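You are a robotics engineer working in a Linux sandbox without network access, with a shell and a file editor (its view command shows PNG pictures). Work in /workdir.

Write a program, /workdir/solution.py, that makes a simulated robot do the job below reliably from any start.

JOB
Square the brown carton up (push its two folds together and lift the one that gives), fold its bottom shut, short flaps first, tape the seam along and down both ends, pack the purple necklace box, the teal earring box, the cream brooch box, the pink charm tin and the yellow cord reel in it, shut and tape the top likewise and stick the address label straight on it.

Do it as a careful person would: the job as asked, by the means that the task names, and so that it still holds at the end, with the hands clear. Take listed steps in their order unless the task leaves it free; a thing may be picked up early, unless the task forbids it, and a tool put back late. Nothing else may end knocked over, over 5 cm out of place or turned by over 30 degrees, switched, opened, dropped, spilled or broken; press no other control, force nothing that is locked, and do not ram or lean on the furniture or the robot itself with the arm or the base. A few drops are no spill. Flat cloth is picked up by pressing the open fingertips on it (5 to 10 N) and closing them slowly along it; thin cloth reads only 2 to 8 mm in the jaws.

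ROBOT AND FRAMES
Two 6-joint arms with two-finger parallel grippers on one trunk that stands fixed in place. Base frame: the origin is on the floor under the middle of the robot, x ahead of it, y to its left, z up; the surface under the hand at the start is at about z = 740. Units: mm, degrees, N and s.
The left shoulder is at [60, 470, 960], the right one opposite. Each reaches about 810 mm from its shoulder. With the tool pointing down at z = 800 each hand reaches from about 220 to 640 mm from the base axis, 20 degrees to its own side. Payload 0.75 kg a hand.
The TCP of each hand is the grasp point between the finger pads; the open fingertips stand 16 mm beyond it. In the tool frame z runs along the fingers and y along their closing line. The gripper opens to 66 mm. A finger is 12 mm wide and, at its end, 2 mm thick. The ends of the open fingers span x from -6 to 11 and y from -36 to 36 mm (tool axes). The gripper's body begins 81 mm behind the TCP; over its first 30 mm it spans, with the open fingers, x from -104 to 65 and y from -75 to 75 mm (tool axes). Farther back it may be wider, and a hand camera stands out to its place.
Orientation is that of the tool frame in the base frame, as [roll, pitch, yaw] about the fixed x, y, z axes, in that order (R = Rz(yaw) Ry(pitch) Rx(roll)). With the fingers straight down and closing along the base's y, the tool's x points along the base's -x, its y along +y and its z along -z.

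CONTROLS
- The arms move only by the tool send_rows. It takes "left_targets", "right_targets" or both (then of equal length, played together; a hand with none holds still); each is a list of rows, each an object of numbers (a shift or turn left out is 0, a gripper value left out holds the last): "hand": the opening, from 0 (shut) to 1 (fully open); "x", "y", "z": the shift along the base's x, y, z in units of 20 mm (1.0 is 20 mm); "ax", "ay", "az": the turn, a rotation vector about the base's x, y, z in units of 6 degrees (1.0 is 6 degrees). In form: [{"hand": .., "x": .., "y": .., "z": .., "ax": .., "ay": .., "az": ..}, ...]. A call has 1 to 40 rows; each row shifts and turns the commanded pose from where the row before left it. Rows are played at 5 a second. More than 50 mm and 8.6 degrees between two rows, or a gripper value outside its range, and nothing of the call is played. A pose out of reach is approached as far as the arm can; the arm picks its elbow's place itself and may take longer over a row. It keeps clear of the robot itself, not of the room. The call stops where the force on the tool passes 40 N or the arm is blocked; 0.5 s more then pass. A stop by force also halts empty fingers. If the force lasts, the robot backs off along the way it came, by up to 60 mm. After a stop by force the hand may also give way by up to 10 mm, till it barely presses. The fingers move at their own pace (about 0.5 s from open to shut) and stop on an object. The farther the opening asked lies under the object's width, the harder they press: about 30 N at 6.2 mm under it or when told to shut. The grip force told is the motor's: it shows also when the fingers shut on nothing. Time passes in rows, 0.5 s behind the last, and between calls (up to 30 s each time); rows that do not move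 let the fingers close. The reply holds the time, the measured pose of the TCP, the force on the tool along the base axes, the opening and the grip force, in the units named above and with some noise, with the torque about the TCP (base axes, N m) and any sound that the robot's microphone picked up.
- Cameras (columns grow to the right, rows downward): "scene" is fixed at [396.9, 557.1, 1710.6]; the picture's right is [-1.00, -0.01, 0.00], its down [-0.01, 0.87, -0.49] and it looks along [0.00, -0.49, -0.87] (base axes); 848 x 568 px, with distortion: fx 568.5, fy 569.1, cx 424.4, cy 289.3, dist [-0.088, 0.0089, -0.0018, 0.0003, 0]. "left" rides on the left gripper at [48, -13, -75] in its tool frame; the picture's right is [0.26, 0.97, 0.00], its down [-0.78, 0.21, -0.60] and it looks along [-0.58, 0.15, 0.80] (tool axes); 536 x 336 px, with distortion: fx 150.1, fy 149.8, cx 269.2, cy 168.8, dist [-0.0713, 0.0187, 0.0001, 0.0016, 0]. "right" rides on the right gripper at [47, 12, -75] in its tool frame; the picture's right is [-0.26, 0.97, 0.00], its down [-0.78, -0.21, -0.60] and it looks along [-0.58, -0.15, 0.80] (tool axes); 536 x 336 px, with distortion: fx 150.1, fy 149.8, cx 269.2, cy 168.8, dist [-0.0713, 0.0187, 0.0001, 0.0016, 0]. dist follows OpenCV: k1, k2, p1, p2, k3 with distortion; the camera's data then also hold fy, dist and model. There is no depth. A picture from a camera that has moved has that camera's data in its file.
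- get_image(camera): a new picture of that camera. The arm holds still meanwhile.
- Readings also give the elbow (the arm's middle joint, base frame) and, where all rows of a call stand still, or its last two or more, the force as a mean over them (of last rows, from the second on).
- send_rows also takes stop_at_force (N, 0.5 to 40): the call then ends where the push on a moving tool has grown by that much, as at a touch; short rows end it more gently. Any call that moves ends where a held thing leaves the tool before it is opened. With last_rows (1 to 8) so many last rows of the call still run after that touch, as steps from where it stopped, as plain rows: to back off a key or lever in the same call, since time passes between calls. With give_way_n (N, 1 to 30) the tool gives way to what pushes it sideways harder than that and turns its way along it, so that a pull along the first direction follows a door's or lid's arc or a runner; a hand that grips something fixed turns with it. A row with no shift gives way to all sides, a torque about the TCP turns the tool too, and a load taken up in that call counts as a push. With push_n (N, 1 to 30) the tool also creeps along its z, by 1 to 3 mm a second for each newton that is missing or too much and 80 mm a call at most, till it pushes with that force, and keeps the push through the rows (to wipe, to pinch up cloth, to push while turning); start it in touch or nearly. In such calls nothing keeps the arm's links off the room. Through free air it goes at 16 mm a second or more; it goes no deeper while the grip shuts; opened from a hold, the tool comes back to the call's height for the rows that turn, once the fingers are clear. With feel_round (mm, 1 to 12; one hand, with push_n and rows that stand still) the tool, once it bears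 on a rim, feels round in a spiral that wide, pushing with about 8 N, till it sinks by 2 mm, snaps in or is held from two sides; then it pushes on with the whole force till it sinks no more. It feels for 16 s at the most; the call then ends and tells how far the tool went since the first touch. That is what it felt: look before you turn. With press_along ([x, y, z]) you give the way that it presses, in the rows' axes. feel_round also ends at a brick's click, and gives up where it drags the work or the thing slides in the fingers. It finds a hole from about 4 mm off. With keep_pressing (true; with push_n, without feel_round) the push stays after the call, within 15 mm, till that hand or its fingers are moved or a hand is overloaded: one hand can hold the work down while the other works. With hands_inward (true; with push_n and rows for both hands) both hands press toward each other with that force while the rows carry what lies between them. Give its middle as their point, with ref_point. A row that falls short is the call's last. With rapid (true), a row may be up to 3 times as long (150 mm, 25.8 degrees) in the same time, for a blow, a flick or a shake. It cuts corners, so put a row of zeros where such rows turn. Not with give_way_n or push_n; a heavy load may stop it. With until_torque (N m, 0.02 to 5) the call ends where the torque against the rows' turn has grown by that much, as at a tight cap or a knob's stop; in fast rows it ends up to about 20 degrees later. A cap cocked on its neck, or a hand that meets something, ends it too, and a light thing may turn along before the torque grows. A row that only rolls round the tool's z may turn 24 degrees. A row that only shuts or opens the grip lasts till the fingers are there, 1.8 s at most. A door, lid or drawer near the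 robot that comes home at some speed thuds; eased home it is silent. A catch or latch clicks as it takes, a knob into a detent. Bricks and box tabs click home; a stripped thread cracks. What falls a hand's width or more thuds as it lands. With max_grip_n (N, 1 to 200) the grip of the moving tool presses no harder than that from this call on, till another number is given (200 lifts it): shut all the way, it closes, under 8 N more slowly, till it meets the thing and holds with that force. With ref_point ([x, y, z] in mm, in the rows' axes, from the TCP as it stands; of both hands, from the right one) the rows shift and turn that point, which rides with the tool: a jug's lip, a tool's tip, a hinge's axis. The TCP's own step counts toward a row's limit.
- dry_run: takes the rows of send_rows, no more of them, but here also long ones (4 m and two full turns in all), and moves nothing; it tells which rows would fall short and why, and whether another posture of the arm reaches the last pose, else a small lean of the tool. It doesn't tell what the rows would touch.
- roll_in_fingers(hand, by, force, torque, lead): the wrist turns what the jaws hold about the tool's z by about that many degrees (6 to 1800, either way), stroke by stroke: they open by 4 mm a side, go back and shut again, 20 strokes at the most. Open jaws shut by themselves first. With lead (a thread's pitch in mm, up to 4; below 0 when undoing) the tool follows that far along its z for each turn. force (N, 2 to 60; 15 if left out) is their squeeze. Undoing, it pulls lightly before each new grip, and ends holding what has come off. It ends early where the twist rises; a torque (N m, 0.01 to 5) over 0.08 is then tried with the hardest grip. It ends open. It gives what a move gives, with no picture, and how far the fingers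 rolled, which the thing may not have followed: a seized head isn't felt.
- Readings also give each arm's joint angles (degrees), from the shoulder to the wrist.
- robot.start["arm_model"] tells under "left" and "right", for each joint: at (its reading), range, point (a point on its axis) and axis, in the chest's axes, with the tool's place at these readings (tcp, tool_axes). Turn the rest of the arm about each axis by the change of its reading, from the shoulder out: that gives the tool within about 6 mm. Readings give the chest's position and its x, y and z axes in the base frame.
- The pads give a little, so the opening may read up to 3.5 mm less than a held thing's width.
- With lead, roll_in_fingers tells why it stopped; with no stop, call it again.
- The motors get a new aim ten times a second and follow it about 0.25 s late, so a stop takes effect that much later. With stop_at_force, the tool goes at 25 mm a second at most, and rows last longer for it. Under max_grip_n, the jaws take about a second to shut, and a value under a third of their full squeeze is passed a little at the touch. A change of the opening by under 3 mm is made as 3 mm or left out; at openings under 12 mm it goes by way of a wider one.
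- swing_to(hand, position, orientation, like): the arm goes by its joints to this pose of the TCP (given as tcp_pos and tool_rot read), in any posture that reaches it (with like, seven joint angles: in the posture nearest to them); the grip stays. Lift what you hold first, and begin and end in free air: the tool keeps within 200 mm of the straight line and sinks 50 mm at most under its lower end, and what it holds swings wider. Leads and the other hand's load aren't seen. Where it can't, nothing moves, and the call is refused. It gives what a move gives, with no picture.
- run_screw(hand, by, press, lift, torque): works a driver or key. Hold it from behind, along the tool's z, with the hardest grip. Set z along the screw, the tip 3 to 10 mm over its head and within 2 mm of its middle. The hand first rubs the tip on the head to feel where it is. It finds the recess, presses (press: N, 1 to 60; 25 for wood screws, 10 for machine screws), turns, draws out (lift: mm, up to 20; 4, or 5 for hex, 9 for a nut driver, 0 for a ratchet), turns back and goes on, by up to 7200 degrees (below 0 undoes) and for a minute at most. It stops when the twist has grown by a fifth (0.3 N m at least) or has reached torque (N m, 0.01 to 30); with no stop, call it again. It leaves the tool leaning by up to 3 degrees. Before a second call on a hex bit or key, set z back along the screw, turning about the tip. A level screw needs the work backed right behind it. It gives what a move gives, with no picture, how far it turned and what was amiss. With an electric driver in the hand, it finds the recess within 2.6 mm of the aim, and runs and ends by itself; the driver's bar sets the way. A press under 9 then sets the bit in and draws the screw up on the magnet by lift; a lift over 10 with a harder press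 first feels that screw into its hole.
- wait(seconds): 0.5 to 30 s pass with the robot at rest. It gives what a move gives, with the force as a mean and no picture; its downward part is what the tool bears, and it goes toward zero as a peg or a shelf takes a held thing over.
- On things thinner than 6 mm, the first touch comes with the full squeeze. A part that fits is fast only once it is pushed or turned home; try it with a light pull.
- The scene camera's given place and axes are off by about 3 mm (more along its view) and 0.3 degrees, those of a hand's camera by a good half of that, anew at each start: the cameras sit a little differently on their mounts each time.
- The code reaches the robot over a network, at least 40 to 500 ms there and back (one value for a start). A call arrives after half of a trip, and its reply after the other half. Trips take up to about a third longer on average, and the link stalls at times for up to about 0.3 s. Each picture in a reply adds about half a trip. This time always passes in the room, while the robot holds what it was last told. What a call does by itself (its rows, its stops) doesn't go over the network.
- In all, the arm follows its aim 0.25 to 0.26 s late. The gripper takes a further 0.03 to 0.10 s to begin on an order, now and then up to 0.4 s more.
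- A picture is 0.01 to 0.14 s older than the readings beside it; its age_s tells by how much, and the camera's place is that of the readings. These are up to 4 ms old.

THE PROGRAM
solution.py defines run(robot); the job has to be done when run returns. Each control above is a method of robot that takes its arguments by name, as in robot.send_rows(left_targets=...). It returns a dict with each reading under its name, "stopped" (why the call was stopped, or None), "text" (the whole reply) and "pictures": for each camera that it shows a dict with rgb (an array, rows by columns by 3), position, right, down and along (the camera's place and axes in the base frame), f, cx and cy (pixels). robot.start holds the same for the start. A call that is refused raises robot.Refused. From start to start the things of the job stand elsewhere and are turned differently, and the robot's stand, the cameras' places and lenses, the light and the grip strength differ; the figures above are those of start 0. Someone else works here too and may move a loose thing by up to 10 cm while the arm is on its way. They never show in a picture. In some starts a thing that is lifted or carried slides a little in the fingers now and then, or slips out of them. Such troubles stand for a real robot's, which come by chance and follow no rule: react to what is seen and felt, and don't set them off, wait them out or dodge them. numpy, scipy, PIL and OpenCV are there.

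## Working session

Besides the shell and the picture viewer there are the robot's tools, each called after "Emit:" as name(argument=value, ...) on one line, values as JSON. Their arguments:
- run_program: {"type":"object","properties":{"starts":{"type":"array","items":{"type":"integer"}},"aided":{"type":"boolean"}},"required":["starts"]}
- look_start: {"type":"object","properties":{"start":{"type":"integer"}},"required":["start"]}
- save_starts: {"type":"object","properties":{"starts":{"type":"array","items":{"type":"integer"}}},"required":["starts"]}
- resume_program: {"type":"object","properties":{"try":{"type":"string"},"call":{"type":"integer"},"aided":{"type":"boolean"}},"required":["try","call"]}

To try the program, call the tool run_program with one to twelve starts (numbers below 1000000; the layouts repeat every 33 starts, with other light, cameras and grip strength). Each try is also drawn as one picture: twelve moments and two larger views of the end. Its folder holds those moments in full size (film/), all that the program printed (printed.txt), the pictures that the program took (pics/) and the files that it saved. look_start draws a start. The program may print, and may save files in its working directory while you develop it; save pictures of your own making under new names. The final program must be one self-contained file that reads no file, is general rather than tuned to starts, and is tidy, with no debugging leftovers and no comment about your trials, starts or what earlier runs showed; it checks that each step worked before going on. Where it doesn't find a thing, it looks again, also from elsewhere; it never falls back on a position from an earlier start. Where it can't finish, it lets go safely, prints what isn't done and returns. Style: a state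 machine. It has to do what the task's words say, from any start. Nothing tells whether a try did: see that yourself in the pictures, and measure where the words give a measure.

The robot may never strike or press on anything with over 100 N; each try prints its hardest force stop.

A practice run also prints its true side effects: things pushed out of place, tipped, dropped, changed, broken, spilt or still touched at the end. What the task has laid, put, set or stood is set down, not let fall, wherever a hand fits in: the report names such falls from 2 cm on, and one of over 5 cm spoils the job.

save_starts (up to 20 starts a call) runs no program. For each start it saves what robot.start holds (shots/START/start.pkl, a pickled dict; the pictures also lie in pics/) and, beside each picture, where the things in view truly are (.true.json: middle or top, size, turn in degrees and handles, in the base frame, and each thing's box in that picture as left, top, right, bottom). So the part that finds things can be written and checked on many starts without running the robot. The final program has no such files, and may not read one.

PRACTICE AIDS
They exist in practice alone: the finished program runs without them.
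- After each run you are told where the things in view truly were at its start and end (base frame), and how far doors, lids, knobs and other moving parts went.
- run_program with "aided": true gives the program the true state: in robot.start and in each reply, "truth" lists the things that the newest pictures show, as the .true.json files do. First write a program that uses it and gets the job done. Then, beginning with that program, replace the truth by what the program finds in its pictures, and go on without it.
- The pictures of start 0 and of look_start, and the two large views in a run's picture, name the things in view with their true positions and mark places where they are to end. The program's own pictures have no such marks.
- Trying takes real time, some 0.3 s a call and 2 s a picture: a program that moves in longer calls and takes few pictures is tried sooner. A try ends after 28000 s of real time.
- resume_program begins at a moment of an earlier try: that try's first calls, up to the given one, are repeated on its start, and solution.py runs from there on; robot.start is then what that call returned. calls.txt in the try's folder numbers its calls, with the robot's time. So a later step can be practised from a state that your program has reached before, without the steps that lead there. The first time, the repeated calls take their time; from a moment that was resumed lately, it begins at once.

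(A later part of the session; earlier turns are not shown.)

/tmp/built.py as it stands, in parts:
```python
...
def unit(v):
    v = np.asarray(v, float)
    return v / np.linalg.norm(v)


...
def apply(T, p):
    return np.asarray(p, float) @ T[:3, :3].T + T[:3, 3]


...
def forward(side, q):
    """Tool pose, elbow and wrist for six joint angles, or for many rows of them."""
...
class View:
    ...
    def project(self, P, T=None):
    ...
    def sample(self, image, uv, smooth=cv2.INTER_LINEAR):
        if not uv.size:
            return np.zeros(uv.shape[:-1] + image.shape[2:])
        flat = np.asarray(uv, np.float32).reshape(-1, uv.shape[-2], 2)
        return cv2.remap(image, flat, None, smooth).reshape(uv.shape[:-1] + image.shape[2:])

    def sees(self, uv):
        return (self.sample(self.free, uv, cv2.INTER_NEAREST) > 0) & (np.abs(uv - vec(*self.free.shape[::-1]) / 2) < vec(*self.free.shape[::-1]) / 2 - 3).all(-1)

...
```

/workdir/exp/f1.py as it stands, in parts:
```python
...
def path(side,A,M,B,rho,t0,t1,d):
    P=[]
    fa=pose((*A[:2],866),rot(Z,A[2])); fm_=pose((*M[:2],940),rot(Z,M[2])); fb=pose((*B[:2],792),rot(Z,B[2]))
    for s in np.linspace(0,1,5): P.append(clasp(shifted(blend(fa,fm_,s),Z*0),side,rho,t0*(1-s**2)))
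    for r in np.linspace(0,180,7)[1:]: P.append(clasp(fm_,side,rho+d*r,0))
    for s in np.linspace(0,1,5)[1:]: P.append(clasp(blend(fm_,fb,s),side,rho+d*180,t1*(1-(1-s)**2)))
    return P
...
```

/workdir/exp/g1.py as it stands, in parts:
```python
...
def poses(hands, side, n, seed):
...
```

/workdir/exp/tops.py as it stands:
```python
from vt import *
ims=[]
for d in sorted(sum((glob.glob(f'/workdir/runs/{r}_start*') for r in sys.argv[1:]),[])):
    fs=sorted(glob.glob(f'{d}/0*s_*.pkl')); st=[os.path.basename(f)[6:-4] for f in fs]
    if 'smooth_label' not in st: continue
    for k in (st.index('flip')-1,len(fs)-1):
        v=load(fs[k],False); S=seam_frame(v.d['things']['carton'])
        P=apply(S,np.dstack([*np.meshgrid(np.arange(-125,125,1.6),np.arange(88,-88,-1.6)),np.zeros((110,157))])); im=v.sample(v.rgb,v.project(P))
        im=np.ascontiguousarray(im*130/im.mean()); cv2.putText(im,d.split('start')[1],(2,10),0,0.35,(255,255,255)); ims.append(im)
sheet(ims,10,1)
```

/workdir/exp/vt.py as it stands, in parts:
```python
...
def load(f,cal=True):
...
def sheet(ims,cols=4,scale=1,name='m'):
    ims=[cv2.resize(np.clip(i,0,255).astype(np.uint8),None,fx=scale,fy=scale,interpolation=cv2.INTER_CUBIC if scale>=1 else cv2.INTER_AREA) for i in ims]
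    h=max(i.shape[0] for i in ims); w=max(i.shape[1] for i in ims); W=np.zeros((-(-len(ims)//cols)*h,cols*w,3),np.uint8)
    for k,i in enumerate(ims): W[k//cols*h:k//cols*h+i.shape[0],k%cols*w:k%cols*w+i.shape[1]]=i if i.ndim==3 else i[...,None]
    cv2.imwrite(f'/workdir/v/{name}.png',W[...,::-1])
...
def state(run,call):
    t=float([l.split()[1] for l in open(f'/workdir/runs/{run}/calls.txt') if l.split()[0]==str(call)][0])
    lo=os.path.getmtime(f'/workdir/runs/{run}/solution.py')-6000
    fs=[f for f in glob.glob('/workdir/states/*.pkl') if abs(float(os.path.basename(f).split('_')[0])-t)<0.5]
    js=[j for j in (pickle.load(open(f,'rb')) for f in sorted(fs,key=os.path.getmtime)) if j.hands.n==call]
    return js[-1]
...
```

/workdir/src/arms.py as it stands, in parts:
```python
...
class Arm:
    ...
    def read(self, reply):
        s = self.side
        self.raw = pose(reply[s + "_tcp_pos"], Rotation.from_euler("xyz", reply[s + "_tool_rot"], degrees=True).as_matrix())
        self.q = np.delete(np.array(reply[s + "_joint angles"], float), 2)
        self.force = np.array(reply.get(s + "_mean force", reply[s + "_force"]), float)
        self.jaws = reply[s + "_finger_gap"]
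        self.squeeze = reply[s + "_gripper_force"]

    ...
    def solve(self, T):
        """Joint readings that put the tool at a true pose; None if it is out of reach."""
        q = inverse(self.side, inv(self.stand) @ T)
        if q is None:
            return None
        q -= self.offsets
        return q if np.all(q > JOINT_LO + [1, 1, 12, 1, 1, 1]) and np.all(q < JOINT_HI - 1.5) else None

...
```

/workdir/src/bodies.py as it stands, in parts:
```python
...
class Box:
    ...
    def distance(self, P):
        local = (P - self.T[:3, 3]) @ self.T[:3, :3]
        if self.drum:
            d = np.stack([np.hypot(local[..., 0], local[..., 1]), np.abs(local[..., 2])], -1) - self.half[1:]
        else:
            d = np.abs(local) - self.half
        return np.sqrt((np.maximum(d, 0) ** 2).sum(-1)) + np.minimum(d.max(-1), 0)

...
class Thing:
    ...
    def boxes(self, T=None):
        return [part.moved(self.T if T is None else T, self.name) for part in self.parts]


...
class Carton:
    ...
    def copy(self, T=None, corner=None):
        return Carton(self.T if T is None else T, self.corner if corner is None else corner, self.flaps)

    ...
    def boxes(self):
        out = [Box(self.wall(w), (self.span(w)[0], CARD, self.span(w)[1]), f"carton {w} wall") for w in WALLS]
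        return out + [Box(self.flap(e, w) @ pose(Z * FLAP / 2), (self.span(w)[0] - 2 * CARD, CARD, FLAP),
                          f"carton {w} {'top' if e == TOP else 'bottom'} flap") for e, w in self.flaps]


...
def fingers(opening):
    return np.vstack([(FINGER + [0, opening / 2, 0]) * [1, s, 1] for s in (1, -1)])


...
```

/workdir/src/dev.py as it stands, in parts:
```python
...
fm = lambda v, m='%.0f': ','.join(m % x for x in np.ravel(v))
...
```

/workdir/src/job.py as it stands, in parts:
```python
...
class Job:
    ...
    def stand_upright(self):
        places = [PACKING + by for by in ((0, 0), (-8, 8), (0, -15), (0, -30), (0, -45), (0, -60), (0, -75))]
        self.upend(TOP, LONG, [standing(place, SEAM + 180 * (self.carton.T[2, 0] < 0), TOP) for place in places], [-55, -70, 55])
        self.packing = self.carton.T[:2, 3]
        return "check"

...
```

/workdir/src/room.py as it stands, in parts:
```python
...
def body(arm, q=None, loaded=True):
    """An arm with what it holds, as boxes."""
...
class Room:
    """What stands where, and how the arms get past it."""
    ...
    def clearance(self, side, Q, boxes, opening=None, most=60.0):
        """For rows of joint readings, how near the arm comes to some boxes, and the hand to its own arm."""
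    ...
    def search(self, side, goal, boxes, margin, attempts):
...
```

```bash
cd /workdir; grep -B8 -A8 "stand_upright: " runs/119_start103/log.txt | cut -c1-150; echo ....; grep -B6 -A14 "make_room: " runs/119_start117/log.txt | cut -c1-150; echo ....; sed -n '1,/stand_up/p' runs/119_start92/log.txt | cut -c1-150; echo ....;  sed -n '/square/,/stand_up/p' runs/119_start88/log.txt | cut -c1-150; echo ....; grep -B14 -A12 "take_goods: " runs/119_start97/log.txt | cut -c1-150;  grep -B5 -A22 "fetch_label: " runs/119_start97/log.txt | cut -c1-150
```

```text
    [292] tape 5.9,6.0,6.1,6.0,5.9,5.8,5.7,5.4,5.3,5.1,4.7
[293] t=668 flip
    [293] chose 24 8.9
    [311] c=460,1,853 yaw=-179 th=87 fl=90,92,90,96 off=5/3 0.27 
[312] t=709 stand_upright
    [312] chose 51 3.0
  [322] SHORT | L p=311,77,818 e=-39,-2,20 r=-1,-0,1 F=-1,3,5 j=40
  [322] SHORT | R p=329,-80,915 e=-23,0,7 r=-0,0,-0 F=-5,-11,3 j=40
stand_upright: the left hand stops 43 mm short
[323] t=734 recover
    [332] c=460,2,853 yaw=-179 th=86 fl=90,92,90,96 off=1/1 0.21 
    [339] c=460,1,853 yaw=-180 th=87 fl=90,92,90,96 off=1/1 0.28 
[340] t=761 stand_upright
    [340] chose 52 0.7
    [358] c=359,-28,792 yaw=-32 th=88 fl=-1,-1,1,3 off=3/1 0.23 
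[359] t=810 spread
    [377] c=358,-33,792 yaw=-32 th=88 fl=-68,-0,-69,3 off=5/0 0.31 
....
G 2.0,3.6,-0.5 errors -1,0 0,-0 0,-0 1,1 0,1 -0,-2 0,-1 -0,-0
    [48] c=369,25,748 yaw=86 th=4 fl=0,0,0,0 off=2/1 0.21 
[49] t=119 make_room
    [49] room -7.9 0.4 380.0,30.0 80.0
    [49] slide 21.8
    [57] STOP stopped in row 4 (right hand): the force on the tool passed its limit at 40 N (the reading
make_room: stopped in row 4 (right hand): the force on the tool passed its limit at 40 N
[58] t=133 recover
    [67] c=373,23,746 yaw=85 th=2 fl=0,0,0,0 off=10/5 0.21 
    [75] c=373,25,748 yaw=84 th=3 fl=0,0,0,0 off=3/1 0.22 
[76] t=153 make_room
    [76] room -4.2 0.4 380.0,30.0 80.0
    [76] slide 21.8
    [92] c=380,30,748 yaw=80 th=3 fl=0,0,0,0 off=1/0 0.22 
[93] t=177 make_room
    [93] room 0.4 0.4 380.0,30.0 80.0
[94] t=181 square
    [106] {l:416.2,221.6,747.1 r:344.5,-160.1,748.5} [25, 8]
    [107] {l:416.2,221.6,747.1 r:345.2,-155.9,747.6} [24, 14]
    [108] {l:416.2,221.6,747.1 r:346.4,-152.5,747.8} [24, 15]
    [109] {l:416.2,221.6,747.1 r:348.2,-149.1,748.4} [24, 14]
....
    [43] easel 700.9,-59.0 -3.45 0.17
    [43] table 249.9,-74.3 0.53 0.22
    [43] stand -1.7,-0.1,0.6
grip [25.4, 25.2]
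G 3.2,-0.1,0.5 errors 1,-1 -0,-0 0,0 -0,0 -0,-0 1,0 -0,0 -0,1
    [48] c=406,-57,747 yaw=63 th=3 fl=0,0,0,0 off=2/0 0.26 
[49] t=120 make_room
    [49] room -0.4 14.1 380.0,-30.0 80.0
    [49] slide 9.0
    [65] c=379,-29,747 yaw=80 th=3 fl=0,0,0,0 off=2/0 0.27 
[66] t=146 make_room
[67] t=147 square
    [80] {l:414.5,165.0,744.6 r:344.0,-216.8,749.1} [27, 7]
    [81] {l:414.5,165.0,744.6 r:342.9,-213.7,748.7} [27, 13]
    [82] {l:414.5,164.9,744.5 r:344.3,-209.4,748.3} [27, 13]
    [83] {l:414.5,164.9,744.5 r:344.3,-205.9,748.8} [27, 14]
    [84] {l:415.2,162.7,744.8 r:344.8,-199.2,750.5} [21, 13]
    [87] pinched {l:744.4 r:746.2} {l:390.7,140.4,745.1 r:335.7,-187.0,770.8} [15, 17]
square: a hand has slipped off its fold
[88] t=174 recover
    [97] c=377,-45,747 yaw=76 th=3 fl=0,0,0,0 off=16/3 0.25+ 
    [102] c=376,-44,747 yaw=76 th=3 fl=0,0,0,0 off=2/0 0.28 
[103] t=195 make_room
    [103] room 2.7 14.1 380.0,-30.0 80.0
    [103] slide 19.8
    [119] c=381,-30,747 yaw=81 th=3 fl=0,0,0,0 off=1/1 0.27 
[120] t=220 make_room
[121] t=221 square
    [135] {l:410.3,164.5,744.6 r:348.8,-220.0,747.1} [24, 9]
    [136] {l:410.3,164.4,744.6 r:349.6,-216.6,748.0} [21, 7]
    [137] {l:410.3,164.4,744.6 r:350.6,-212.2,750.1} [20, 12]
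    [138] {l:410.3,164.4,744.6 r:351.7,-208.9,748.9} [21, 14]
    [139] {l:411.3,162.1,744.9 r:349.9,-201.9,750.4} [20, 13]
    [142] pinched {l:744.5 r:745.8} {l:386.1,141.8,744.9 r:342.2,-189.6,769.8} [18, 17]
square: a hand has slipped off its fold
[143] t=248 recover
    [152] c=379,-44,748 yaw=77 th=3 fl=0,0,0,0 off=14/4 0.24 
    [157] c=378,-43,747 yaw=77 th=3 fl=0,0,0,0 off=1/0 0.26 
[158] t=265 make_room
[159] t=266 square
    [172] {l:423.8,146.2,744.8 r:333.5,-229.2,749.2} [18, 8]
    [173] {l:423.8,146.2,744.8 r:334.0,-224.8,748.4} [18, 13]
    [174] {l:423.8,146.2,744.8 r:335.8,-222.4,747.9} [18, 13]
    [175] {l:423.8,146.2,744.8 r:336.5,-218.4,748.5} [18, 13]
    [176] {l:424.0,145.1,744.6 r:336.7,-213.2,749.7} [22, 10]
    [179] pinched {l:744.6 r:746.3} {l:414.8,144.1,745.0 r:327.7,-213.2,762.7} [25, 16]
    [196] c=471,-77,818 yaw=90 th=87 fl=0,0,0,0 off=5/0 0.24 
[197] t=335 stand_up
....
[50] t=116 square
    [63] {l:450.0,195.0,744.4 r:326.3,-173.5,747.0} [25, 7]
    [64] {l:450.0,195.0,744.4 r:328.0,-168.1,749.5} [25, 9]
    [65] {l:450.0,195.0,744.4 r:329.4,-165.1,748.3} [25, 13]
    [66] {l:450.0,195.0,744.4 r:330.7,-161.4,748.6} [25, 13]
    [67] {l:450.9,193.5,744.6 r:330.6,-155.7,750.5} [24, 11]
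    [70] pinched {l:744.3 r:745.6} {l:426.5,169.0,744.9 r:321.9,-147.1,769.4} [18, 10]
square: a hand has slipped off its fold
[71] t=142 recover
    [80] c=377,-10,747 yaw=68 th=3 fl=0,0,0,0 off=22/3 0.21+ 
    [85] c=376,-10,748 yaw=68 th=3 fl=0,0,0,0 off=1/0 0.21 
[86] t=163 make_room
    [86] room 2.3 11.8 380.0,-10.0 80.0
    [86] slide 9.9
    [102] c=380,-9,747 yaw=80 th=3 fl=0,0,0,0 off=1/0 0.23 
[103] t=187 make_room
[104] t=188 square
    [117] {l:414.5,181.4,744.7 r:345.4,-198.6,747.6} [29, 8]
    [118] {l:414.5,181.4,744.7 r:347.5,-192.7,750.3} [29, 10]
    [119] {l:414.5,181.4,744.7 r:346.2,-190.0,746.5} [29, 13]
    [120] {l:414.5,181.4,744.7 r:348.3,-186.0,747.3} [28, 13]
    [121] {l:415.9,180.6,744.7 r:347.2,-182.3,748.3} [22, 17]
    [124] pinched {l:744.6 r:745.2} {l:409.3,179.6,745.3 r:338.1,-181.6,760.0} [23, 18]
    [141] c=471,-36,818 yaw=90 th=88 fl=0,0,0,0 off=1/0 0.21 
[142] t=254 stand_up
....
    [400] in [0.51]
[401] t=903 take_goods
    [405] chose 7 7.3
[414] t=923 stow_goods
    [422] held brooch box moved 1/2 0.18 ERR -1,-1,0
    [432] c=361,18,792 yaw=-31 th=88 fl=-69,-1,-69,0 off=1/0 0.35 
    [432] in [0.45]
[433] t=954 take_goods
    [437] chose 0 15.9
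[446] t=980 stow_goods
    [466] c=361,18,792 yaw=-31 th=88 fl=-69,-1,-69,0 off=0/0 0.35 
    [466] in [0.49]
[467] t=1018 take_goods
    [471] chose 0 9.3
take_goods: the jaws have missed, and read 0 mm
[479] t=1044 recover
    [490] c=361,18,792 yaw=-31 th=88 fl=-69,-2,-69,1 off=0/0 0.34 
    [496] c=361,18,792 yaw=-31 th=88 fl=-69,-1,-70,0 off=0/0 0.36 
    [496] in [0.53]
[497] t=1077 take_goods
    [501] cord reel ERR -0,0,0 moved 60 0.183
    [505] chose 1 9.3
[515] t=1108 stow_goods
    [534] c=361,18,792 yaw=-31 th=88 fl=-68,-1,-69,0 off=0/0 0.36 
    [534] in [0.67]
[535] t=1143 fold_short
    [535] chose 16 -0.5
    [712] c=361,-54,792 yaw=-33 th=88 fl=90,95,90,96 off=0/0 0.30 
    [712] tape 5.8,6.1,6.0,5.9,5.7,5.6,6.1,5.9,5.7,5.8,5.6
[713] t=1544 fetch_label
    [717] chose 40 7.6
  [724] SHORT | R p=268,-447,852 e=-5,2,9 r=0,0,-0 F=-4,2,6 j=50
fetch_label: the label is still on the feeder
[733] t=1580 recover
    [744] c=361,-54,792 yaw=-33 th=87 fl=90,95,90,96 off=0/0 0.28 
    [751] c=361,-54,792 yaw=-33 th=88 fl=90,95,90,96 off=0/0 0.30 
    [751] tape 5.8,5.9,5.9,5.7,5.6,5.4,5.7,5.6,5.9,5.5,5.6
[752] t=1612 fetch_label
    [756] chose 48 10.5
[770] t=1648 lay_label
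    [770] -0.0,30.0 21.9,24.7,10.2,-1000.0,-1000.0
    [779] hanging -0.3,-3.3,-0.0 0.27
    [788] hanging 0.8,-0.4,-0.9 0.46
[789] t=1678 pin_label
    [801] c=360,-52,792 yaw=-33 th=88 fl=90,95,90,96 off=2/0 0.26 
    [801] label 4,28 yaw -0.2 0.49 true 3,29,0 yaw -0 z 844,845
[802] t=1708 smooth_label
    [802] chose 0 6.2
    [831] c=364,-55,792 yaw=-33 th=88 fl=90,95,90,96 off=5/0 0.27 
    [831] label 4,28 yaw -0.2 0.49 true 4,29,0 yaw -0 z 844,845
[832] t=1756 finish
The carton is packed, taped and labelled.
```

```bash
cd /workdir/exp; python3 tops.py 119
```

```text
(no output)
```

View /workdir/v/m.png

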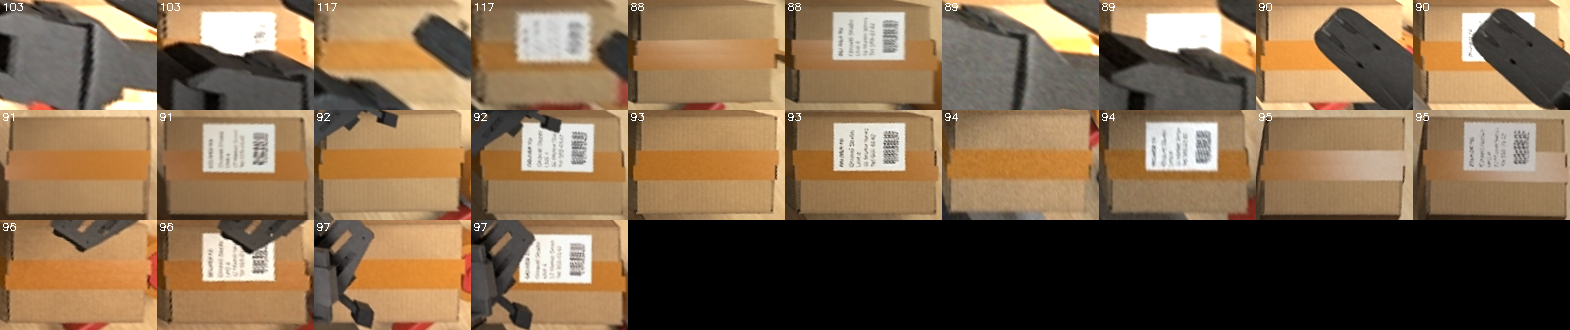

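```bash
cd /workdir/exp; cat > /tmp/a.py <<'E'
import sys; sys.path.insert(0,'/workdir/exp')
from vt import *
c=[]
for d in sorted(glob.glob('/workdir/runs/11[89]_start*')):
    th=pickle.load(open(d+'/things.pkl','rb')); B=th['easel'].boxes()[0]
    for f in sorted(glob.glob(d+'/00[14]*s_*.pkl')):
        v=load(f,False); P=apply(B.T,np.dstack([*np.meshgrid(np.arange(215,-215,-0.5),np.arange(152,-152,-0.5)),np.full((608,860),2.)])[...,[1,0,2]]); uv=v.project(P)
        e=v.T[:3,3]-B.T[:3,3]; c.append((v.sees(uv).mean()**3*(unit(e)@B.T[:3,2])*v.f[0]/np.linalg.norm(e),f,v.sample(v.rgb,uv)))
c.sort(key=lambda a:-a[0]); print(c[0][:2])
ims=[c[0][2]]
for f in sorted(glob.glob('/workdir/runs/119_start103/03[13]*s_*.pkl'))[:1]: ims.append(load(f,False).rgb)
sheet(ims,2,0.9)
E
python3 /tmp/a.py; grep -E "^ *(31[7-9]|32[0-2]) " ../runs/119_start103/calls.txt | cut -c1-300;  grep -E "^ *(72[2-4]) " ../runs/119_start97/calls.txt | cut -c1-300
```

```text
(0.4694097868400151, '/workdir/runs/118_start72/0014s_survey.pkl')
317 729.2 s get_image
318 729.6 s get_image
319 730.0 s get_image
320 731.5 s send_rows
321 732.5 s send_rows
322 733.5 s send_rows
722 1559.8 s send_rows
723 1560.8 s send_rows
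724 1561.8 s send_rows
```

View /workdir/v/m.png

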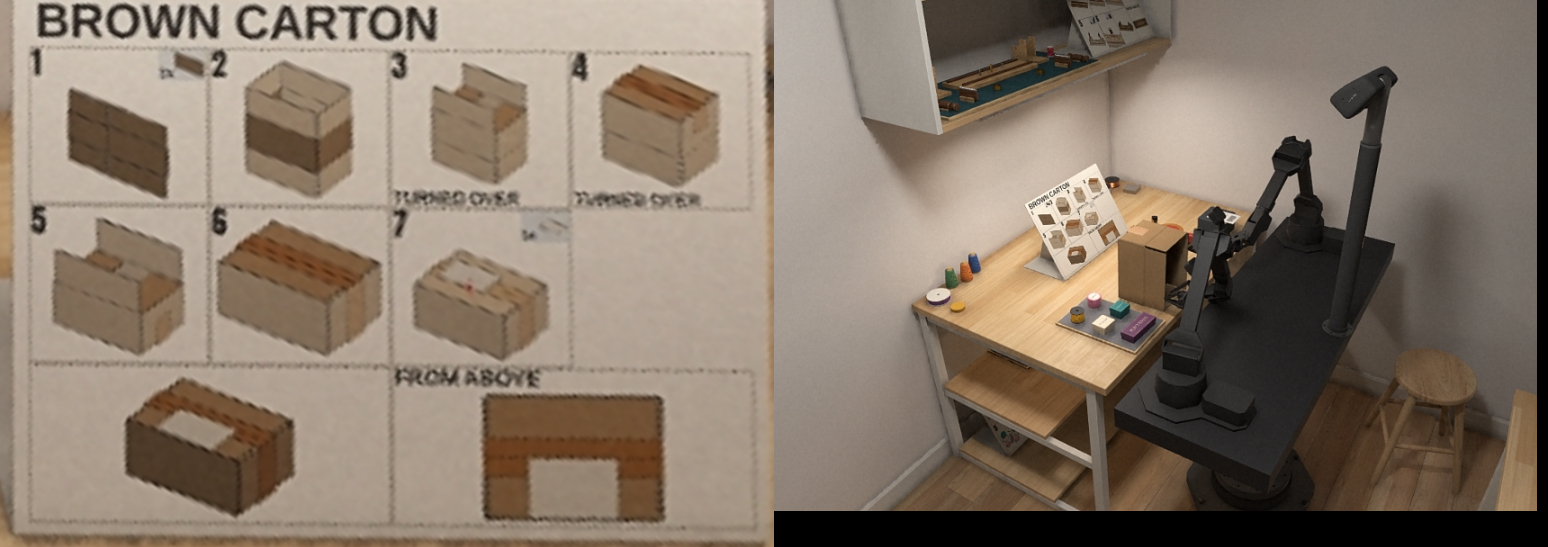

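```bash
cd /workdir/exp; cat > w4.py <<'E'
"""arm-to-arm clearance as the robot believes it, at the grip of stand_upright"""
from vt import *
import re, copy
class Got(Exception): pass
def believed(j,poses,opening):
    arms=copy.deepcopy(j.arm); q={s:j.arm[s].solve(poses[s]) for s in SIDE}
    for a in arms.values(): a.offsets=np.zeros(6); a.stand=np.eye(4); a.opening=opening
    for a in j.arm.values(): a.opening=opening
    r=Room(arms)
    return [round(x) for x in (j.room.clearance('left',q['left'],body(j.arm['right'],q['right']),opening)[0], r.clearance('left',q['left'],body(arms['right'],q['right']),opening)[0], *(r.clearance(s,q[s],[PLATFORM],opening)[0] for s in SIDE))],q
for d in sorted(sum((glob.glob(f'/workdir/runs/{r}_start*') for r in sys.argv[1:]),[])):
    log=open(d+'/log.txt').read(); run=os.path.basename(d)
    for m in re.finditer(r'\[(\d+)\] t=\d+ stand_upright\n.*chose (\d+) (\S+)\n((?:.*SHORT.*\n)*)',log):
        try: j=state(run,int(m[1]))
        except Exception: continue
        got={}
        def choose(choices,rate,enough): got['c']=choices[int(m[2])]; return got['c']
        def free(**k): got['p']={s:k[s] for s in SIDE}; raise Got
        j.choose=choose; j.approach=lambda p,o: got.update(n=p); j.hands.free=free
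        try: j.stand_upright()
        except Got: pass
        b,q=believed(j,got['p'],40)
        print(run,got['c'][1:],m[3],believed(j,got['n'],40)[0],b,fm(q['left']),re.findall(r'e=\S+',m[4]))
E
python3 w4.py 107 108 118 119 | sort -t'[' -k3.4 | cut -c1-170
```

```text
107_start24 (26, -55) 11.2 [47, 35, 14, 60] [47, 33, 11, 60] 75,44,103,-89,64,137 []
119_start117 (30, -55) 15.0 [49, 37, 21, 60] [49, 35, 19, 60] 74,41,107,-87,58,139 []
119_start90 (30, -55) 11.7 [47, 36, 26, 60] [47, 35, 23, 60] 74,42,104,-86,60,133 []
118_start66 (26, -55) 13.2 [48, 39, 14, 60] [48, 37, 12, 60] 75,42,105,-90,60,138 []
108_start33 (26, -55) 12.8 [48, 38, 14, 60] [48, 37, 12, 60] 76,44,101,-85,63,136 []
107_start13 (30, -55) 11.8 [48, 39, 27, 60] [48, 37, 25, 60] 74,42,103,-83,59,136 []
118_start72 (26, -55) 12.7 [49, 42, 11, 60] [49, 40, 11, 60] 76,42,107,-89,61,143 []
119_start91 (26, -55) 13.5 [48, 40, 14, 60] [48, 40, 12, 60] 75,44,102,-84,63,142 []
108_start39 (26, -55) 12.7 [49, 42, 15, 60] [49, 40, 13, 60] 75,41,109,-91,60,144 []
107_start25 (26, -55) 12.5 [48, 40, 20, 60] [48, 40, 14, 60] 73,42,106,-88,61,144 []
118_start76 (30, -55) 15.4 [47, 40, 17, 60] [47, 40, 21, 60] 75,42,104,-86,57,142 []
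108_start46 (26, -55) 12.0 [48, 42, 20, 60] [48, 41, 13, 60] 73,43,105,-89,61,141 []
118_start76 (26, -55) 12.7 [47, 42, 11, 60] [47, 42, 10, 60] 76,43,104,-89,61,145 ['e=-27,0,13', 'e=-7,-1,2']
108_start43 (26, -55) 13.3 [48, 42, 12, 60] [48, 42, 10, 60] 76,43,105,-90,60,145 []
118_start74 (26, -55) 14.5 [47, 44, 16, 60] [47, 44, 13, 60] 75,43,105,-89,62,143 []
107_start27 (26, -55) 13.0 [49, 46, 18, 60] [49, 45, 13, 60] 74,43,104,-87,62,142 []
108_start36 (26, -55) 12.2 [48, 46, 17, 60] [48, 45, 14, 60] 74,41,109,-91,61,143 []
108_start41 (26, -55) 12.3 [48, 45, 16, 60] [48, 45, 14, 60] 76,43,104,-88,63,142 []
119_start93 (26, -55) 14.5 [48, 46, 20, 60] [48, 45, 15, 60] 73,42,106,-89,60,144 []
118_start86 (30, -55) 13.8 [47, 46, 30, 60] [47, 45, 24, 60] 71,40,109,-87,57,139 []
118_start69 (30, -55) 13.0 [47, 45, 22, 60] [47, 45, 24, 60] 74,40,108,-88,58,140 []
107_start29 (26, -55) 12.9 [48, 46, 8, 60] [48, 46, 10, 60] 75,43,105,-88,56,145 []
108_start60 (26, -55) 13.1 [48, 46, 20, 60] [48, 46, 15, 60] 74,42,106,-89,60,144 []
119_start97 (26, -55) 13.1 [48, 48, 20, 60] [48, 48, 14, 60] 72,41,110,-88,60,145 []
107_start31 (26, -55) 12.8 [48, 48, 18, 60] [48, 48, 14, 60] 73,43,105,-82,62,141 []
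107_start30 (26, -55) 12.7 [48, 48, 17, 60] [48, 48, 14, 60] 74,42,106,-89,59,142 []
108_start40 (26, -55) 12.5 [48, 48, 14, 60] [48, 48, 15, 60] 74,42,105,-90,56,143 []
119_start96 (26, -55) 13.8 [47, 49, 16, 60] [47, 48, 15, 60] 74,42,106,-88,59,141 []
118_start73 (26, -55) 13.6 [47, 48, 15, 60] [47, 48, 16, 60] 75,42,105,-89,56,142 []
119_start94 (30, -55) 16.1 [47, 48, 10, 60] [47, 48, 19, 60] 75,42,103,-85,55,138 []
119_start89 (30, -55) 15.0 [47, 48, 19, 60] [47, 49, 20, 60] 75,43,101,-83,60,136 []
119_start92 (34, -55) 8.1 [47, 49, 1, 60] [47, 49, 21, 60] 76,40,104,-79,56,134 []
118_start87 (30, -55) 14.2 [48, 50, 28, 60] [48, 49, 25, 60] 73,42,102,-80,59,135 []
108_start37 (22, -55) 2.0 [49, 49, 4, 60] [49, 49, 3, 60] 75,46,101,-85,65,145 ['e=-40,-4,20', 'e=-21,1,7']
107_start28 (26, -55) 13.0 [48, 50, 12, 60] [48, 50, 13, 60] 76,43,104,-86,60,141 []
119_start88 (26, -55) 13.1 [48, 50, 14, 60] [48, 51, 12, 60] 74,43,104,-88,61,139 []
108_start65 (34, -55) 7.1 [46, 52, -4, 60] [46, 52, 18, 60] 77,39,106,-81,55,134 []
119_start103 (22, -55) 3.0 [50, 52, 5, 60] [50, 52, 3, 60] 75,45,104,-87,64,146 ['e=-39,-2,20', 'e=-23,0,7']
118_start67 (26, -55) 14.9 [47, 54, 16, 60] [47, 54, 12, 60] 74,43,104,-86,62,138 []
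107_start1 (26, -55) 12.7 [47, 54, 16, 60] [47, 54, 13, 60] 74,43,104,-85,62,138 []
107_start26 (26, -55) 12.0 [48, 55, 9, 60] [48, 54, 7, 60] 75,44,104,-88,61,141 []
108_start38 (26, -55) 12.0 [47, 57, 14, 60] [47, 57, 16, 60] 74,43,104,-84,59,136 []
119_start95 (34, -70) 12.7 [60, 58, 17, 60] [60, 57, 19, 60] 73,42,103,-82,50,140 []
118_start71 (26, -55) 14.2 [48, 57, 15, 60] [48, 58, 16, 60] 74,43,104,-84,59,136 []
108_start37 (26, -70) 0.9 [57, 60, 6, 60] [57, 60, 1, 60] 74,46,101,-83,61,144 ['e=-41,-4,25', 'e=-22,0,8']
119_start103 (30, -70) 0.7 [59, 60, 15, 60] [59, 60, 13, 60] 73,43,104,-82,57,141 []
108_start37 (30, -70) -1.3 [59, 60, 15, 60] [59, 60, 13, 60] 73,44,102,-80,58,140 []
118_start77 (26, -55) 14.2 [48, 60, 22, 60] [48, 60, 17, 60] 72,42,105,-81,61,139 []
107_start11 (26, -55) 12.1 [49, 60, 22, 60] [49, 60, 18, 60] 72,43,103,-79,62,138 []
```

```bash
cd /workdir/exp; cat > w5.py <<'E'
"""clearance from the platform as the robot believes it"""
from vt import *
import re, copy
class Got(Exception): pass
def believed(j,side,T,opening):
    q=j.arm[side].solve(T); out=[]
    for off in (j.arm[side].offsets,0):
        F,elbow,wrist=forward(side,q+off); P=apply(F,np.vstack([fingers(opening),PALM_POINTS]))
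        out+=[round(PLATFORM.distance(P).min()),round(PLATFORM.distance(np.linspace(elbow,wrist,9)).min()-40)]
    return out
st=sys.argv[1]; side,op={'fetch_label':('right',50),'stand_upright':('left',40)}[st]
for d in sorted(sum((glob.glob(f'/workdir/runs/{r}_start*') for r in sys.argv[2:]),[])):
    log=open(d+'/log.txt').read(); run=os.path.basename(d)
    for m in re.finditer(r'\[(\d+)\] t=\d+ '+st+r'\n(?:.*ERR.*\n)*.*chose (\d+) (\S+)\n(?:.*ERR.*\n)*((?:.*SHORT.*\n)*)',log):
        try: j=state(run,int(m[1]))
        except Exception: continue
        got={}
        def choose(choices,rate,enough): got['c']=choices[int(m[2])]; return got['c']
        def free(**k): got['p']=k[side]; raise Got
        j.choose=choose; j.approach=lambda p,o: got.update(n=p[side]); j.hands.free=free; j.hands.travel=lambda **k: got.update(n=k[side]); j.sight=lambda s,n,h: j.things[n]; j.still_there=lambda *a: 0
        try: getattr(j,st)()
        except Got: pass
        a,b=believed(j,side,got['n'],op),believed(j,side,got['p'],op)
        print('%3d'%min(b[2:]),run,got['c'][-3 if st[0]=='f' else -2:],m[3],a,b,re.findall(r'e=\S+',m[4]))
E
python3 w5.py fetch_label 107 108 118 119 | sort -n | head -16; python3 w5.py stand_upright 107 108 118 119 | sort -n | head -12
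```

```text
  9 119_start89 (45, -25, -1) 14.2 [14, 108, 11, 108] [14, 95, 9, 95] []
 17 118_start87 (45, -25, -1) 14.6 [14, 110, 17, 110] [15, 97, 17, 97] []
 17 119_start88 (45, -25, -1) 19.9 [22, 109, 21, 109] [19, 97, 17, 97] []
 18 108_start43 (45, -25, -1) 15.5 [19, 111, 18, 110] [19, 98, 18, 97] []
 18 118_start76 (45, -25, -1) 15.5 [19, 111, 18, 110] [19, 98, 18, 97] []
 23 108_start39 (62, -25, -1) 8.4 [37, 148, 37, 147] [23, 133, 23, 132] []
 23 118_start72 (62, -25, -1) 8.8 [37, 147, 36, 146] [22, 132, 23, 131] []
 25 119_start117 (62, -15, -1) 7.4 [33, 155, 35, 155] [26, 138, 25, 138] []
 28 119_start97 (70, -25, -1) 10.5 [39, 154, 39, 155] [28, 138, 28, 138] []
 29 107_start31 (70, -25, -1) 10.5 [40, 155, 40, 156] [30, 139, 29, 140] []
 29 119_start97 (62, -15, -1) 7.6 [36, 157, 37, 158] [28, 140, 29, 141] ['e=-5,2,9']
 30 107_start31 (62, -15, -1) 7.6 [37, 159, 38, 159] [29, 142, 30, 142] ['e=-3,3,7']
 36 108_start40 (45, -25, -1) 26.8 [36, 112, 36, 114] [36, 102, 36, 104] []
 37 118_start73 (45, -25, -1) 26.8 [36, 113, 36, 115] [36, 102, 37, 105] []
 37 119_start91 (45, -25, -1) 28.2 [39, 115, 37, 114] [40, 105, 37, 105] []
 39 107_start25 (45, -25, -1) 28.4 [41, 116, 39, 116] [41, 107, 39, 107] []
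  1 108_start37 (26, -70) 0.9 [6, 21, 6, 21] [8, 1, 9, 1] ['e=-41,-4,25', 'e=-22,0,8']
  3 108_start37 (22, -55) 2.0 [6, 20, 4, 20] [6, 3, 5, 3] ['e=-40,-4,20', 'e=-21,1,7']
  3 119_start103 (22, -55) 3.0 [6, 20, 5, 20] [8, 3, 7, 3] ['e=-39,-2,20', 'e=-23,0,7']
  7 107_start26 (26, -55) 12.0 [13, 31, 9, 28] [14, 12, 7, 9] []
 10 107_start29 (26, -55) 12.9 [17, 33, 8, 32] [18, 14, 10, 12] []
 10 108_start43 (26, -55) 13.3 [15, 33, 12, 30] [16, 13, 10, 11] []
 10 118_start76 (26, -55) 12.7 [15, 32, 11, 30] [16, 13, 10, 11] ['e=-27,0,13', 'e=-7,-1,2']
 11 107_start24 (26, -55) 11.2 [13, 31, 14, 31] [14, 11, 12, 11] []
 11 118_start72 (26, -55) 12.7 [13, 33, 11, 33] [13, 13, 11, 13] []
 12 108_start33 (26, -55) 12.8 [14, 33, 14, 34] [15, 13, 12, 14] []
 12 118_start66 (26, -55) 13.2 [15, 33, 14, 34] [16, 13, 12, 14] []
 12 118_start67 (26, -55) 14.9 [17, 35, 16, 32] [17, 15, 16, 12] []
```

```bash
cd /workdir/exp; cat > w6.py <<'E'
import re,glob,sys,numpy as np
rows=[]
for d in sorted(sum((glob.glob(f'/workdir/runs/{r}_start*') for r in sys.argv[1:]),[])):
    L=open(d+'/log.txt').read().split('\n')
    for i,l in enumerate(L):
        if 'pinched' in l:
            f=lambda s:[float(x) for x in re.findall(r'-?\d+\.\d+',s)]
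            p=f(l); a=f(L[i-1]); b=f(L[i-2])
            if len(a)!=6 or len(b)!=6: continue
            ok=not L[i+1].startswith('square:'); th=re.search(r'th=(\d+)',L[i+1])
            rows.append((round(a[5]-p[1],1),round(b[5]-p[1],1),a[5],p[1],round(p[7]-p[1],1),round(np.hypot(p[2]-p[5],p[3]-p[6])),d.split('/')[-1],'ok' if ok else 'FAIL'))
rows.sort()
for a,b in zip(rows[:len(rows)//2+1],rows[len(rows)//2+1:]+[()]*2): print('%-62s'%' '.join(map(str,a)),*b)
E
python3 w6.py 107 108 118 119
```

```text
-0.2 0.2 744.3 744.5 15.9 368 108_start41 ok                   2.8 2.3 745.8 743.0 19.3 369 107_start1 ok
0.6 0.3 744.6 744.0 11.6 367 118_start66 ok                    2.8 2.5 747.0 744.2 17.8 367 107_start13 ok
0.8 0.7 743.8 743.0 17.8 369 107_start11 ok                    3.0 2.4 748.2 745.2 15.7 369 107_start26 ok
1.0 2.0 746.0 745.0 18.1 367 107_start24 ok                    3.0 2.5 744.9 741.9 19.4 367 119_start93 ok
1.2 1.7 746.2 745.0 19.0 367 119_start90 ok                    3.1 2.1 748.3 745.2 14.8 368 119_start88 ok
1.4 1.7 743.3 741.9 17.6 367 108_start37 ok                    3.1 2.3 746.8 743.7 16.1 367 108_start39 ok
1.7 1.8 746.4 744.7 17.2 368 118_start74 ok                    3.2 1.1 748.2 745.0 18.4 368 108_start40 ok
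1.8 0.6 746.5 744.7 18.5 367 108_start65 ok                    3.2 2.3 745.9 742.7 14.2 369 108_start35 ok
1.8 2.0 747.1 745.3 22.7 326 108_start37 FAIL                  3.2 2.5 747.9 744.7 15.2 368 108_start36 ok
2.0 2.1 747.3 745.3 15.6 368 118_start76 ok                    3.2 2.9 747.1 743.9 13.9 369 108_start38 ok
2.1 1.4 746.3 744.2 17.1 367 118_start73 ok                    3.2 3.0 746.5 743.3 20.5 368 118_start77 ok
2.3 2.7 746.2 743.9 16.0 368 118_start87 ok                    3.4 2.1 748.7 745.3 15.0 369 119_start97 ok
2.3 2.9 747.6 745.3 14.8 369 107_start31 ok                    3.4 2.2 749.7 746.3 16.4 368 119_start92 ok
2.4 1.4 745.1 742.7 18.5 341 118_start70 FAIL                  3.4 2.3 747.4 744.0 17.5 368 118_start72 ok
2.5 1.6 747.7 745.2 18.5 368 108_start43 ok                    3.6 2.1 749.9 746.3 16.3 368 119_start117 ok
2.5 2.3 745.9 743.4 18.6 368 108_start46 ok                    3.6 2.3 748.4 744.8 17.7 367 107_start30 ok
2.5 2.5 748.6 746.1 16.5 367 119_start95 ok                    3.6 2.8 747.7 744.1 15.9 369 118_start71 ok
2.5 2.8 746.6 744.1 16.3 370 118_start67 ok                    3.6 3.6 746.1 742.5 14.7 368 107_start27 ok
2.6 2.1 746.8 744.2 17.0 369 107_start25 ok                    3.6 4.0 746.5 742.9 14.1 368 107_start28 ok
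2.6 2.2 744.5 741.9 18.5 368 119_start103 ok                   3.7 1.5 748.0 744.3 13.4 368 108_start33 ok
2.7 1.8 746.9 744.2 15.8 368 107_start29 ok                    3.9 3.0 749.4 745.5 16.3 369 118_start86 ok
2.7 1.8 748.7 746.0 16.1 368 119_start89 ok                    4.3 2.6 750.5 746.2 24.6 332 119_start92 FAIL
2.7 2.3 747.3 744.6 15.6 367 118_start69 ok                    4.5 4.2 746.8 742.3 17.2 367 119_start94 ok
2.7 2.7 747.7 745.0 16.0 369 119_start91 ok                    4.6 3.1 750.4 745.8 24.0 334 119_start92 FAIL
2.7 2.9 743.8 741.1 17.6 366 108_start60 ok                    4.9 3.0 750.5 745.6 23.8 333 119_start88 FAIL
2.8 1.7 746.7 743.9 15.4 368 119_start96 ok                   
```

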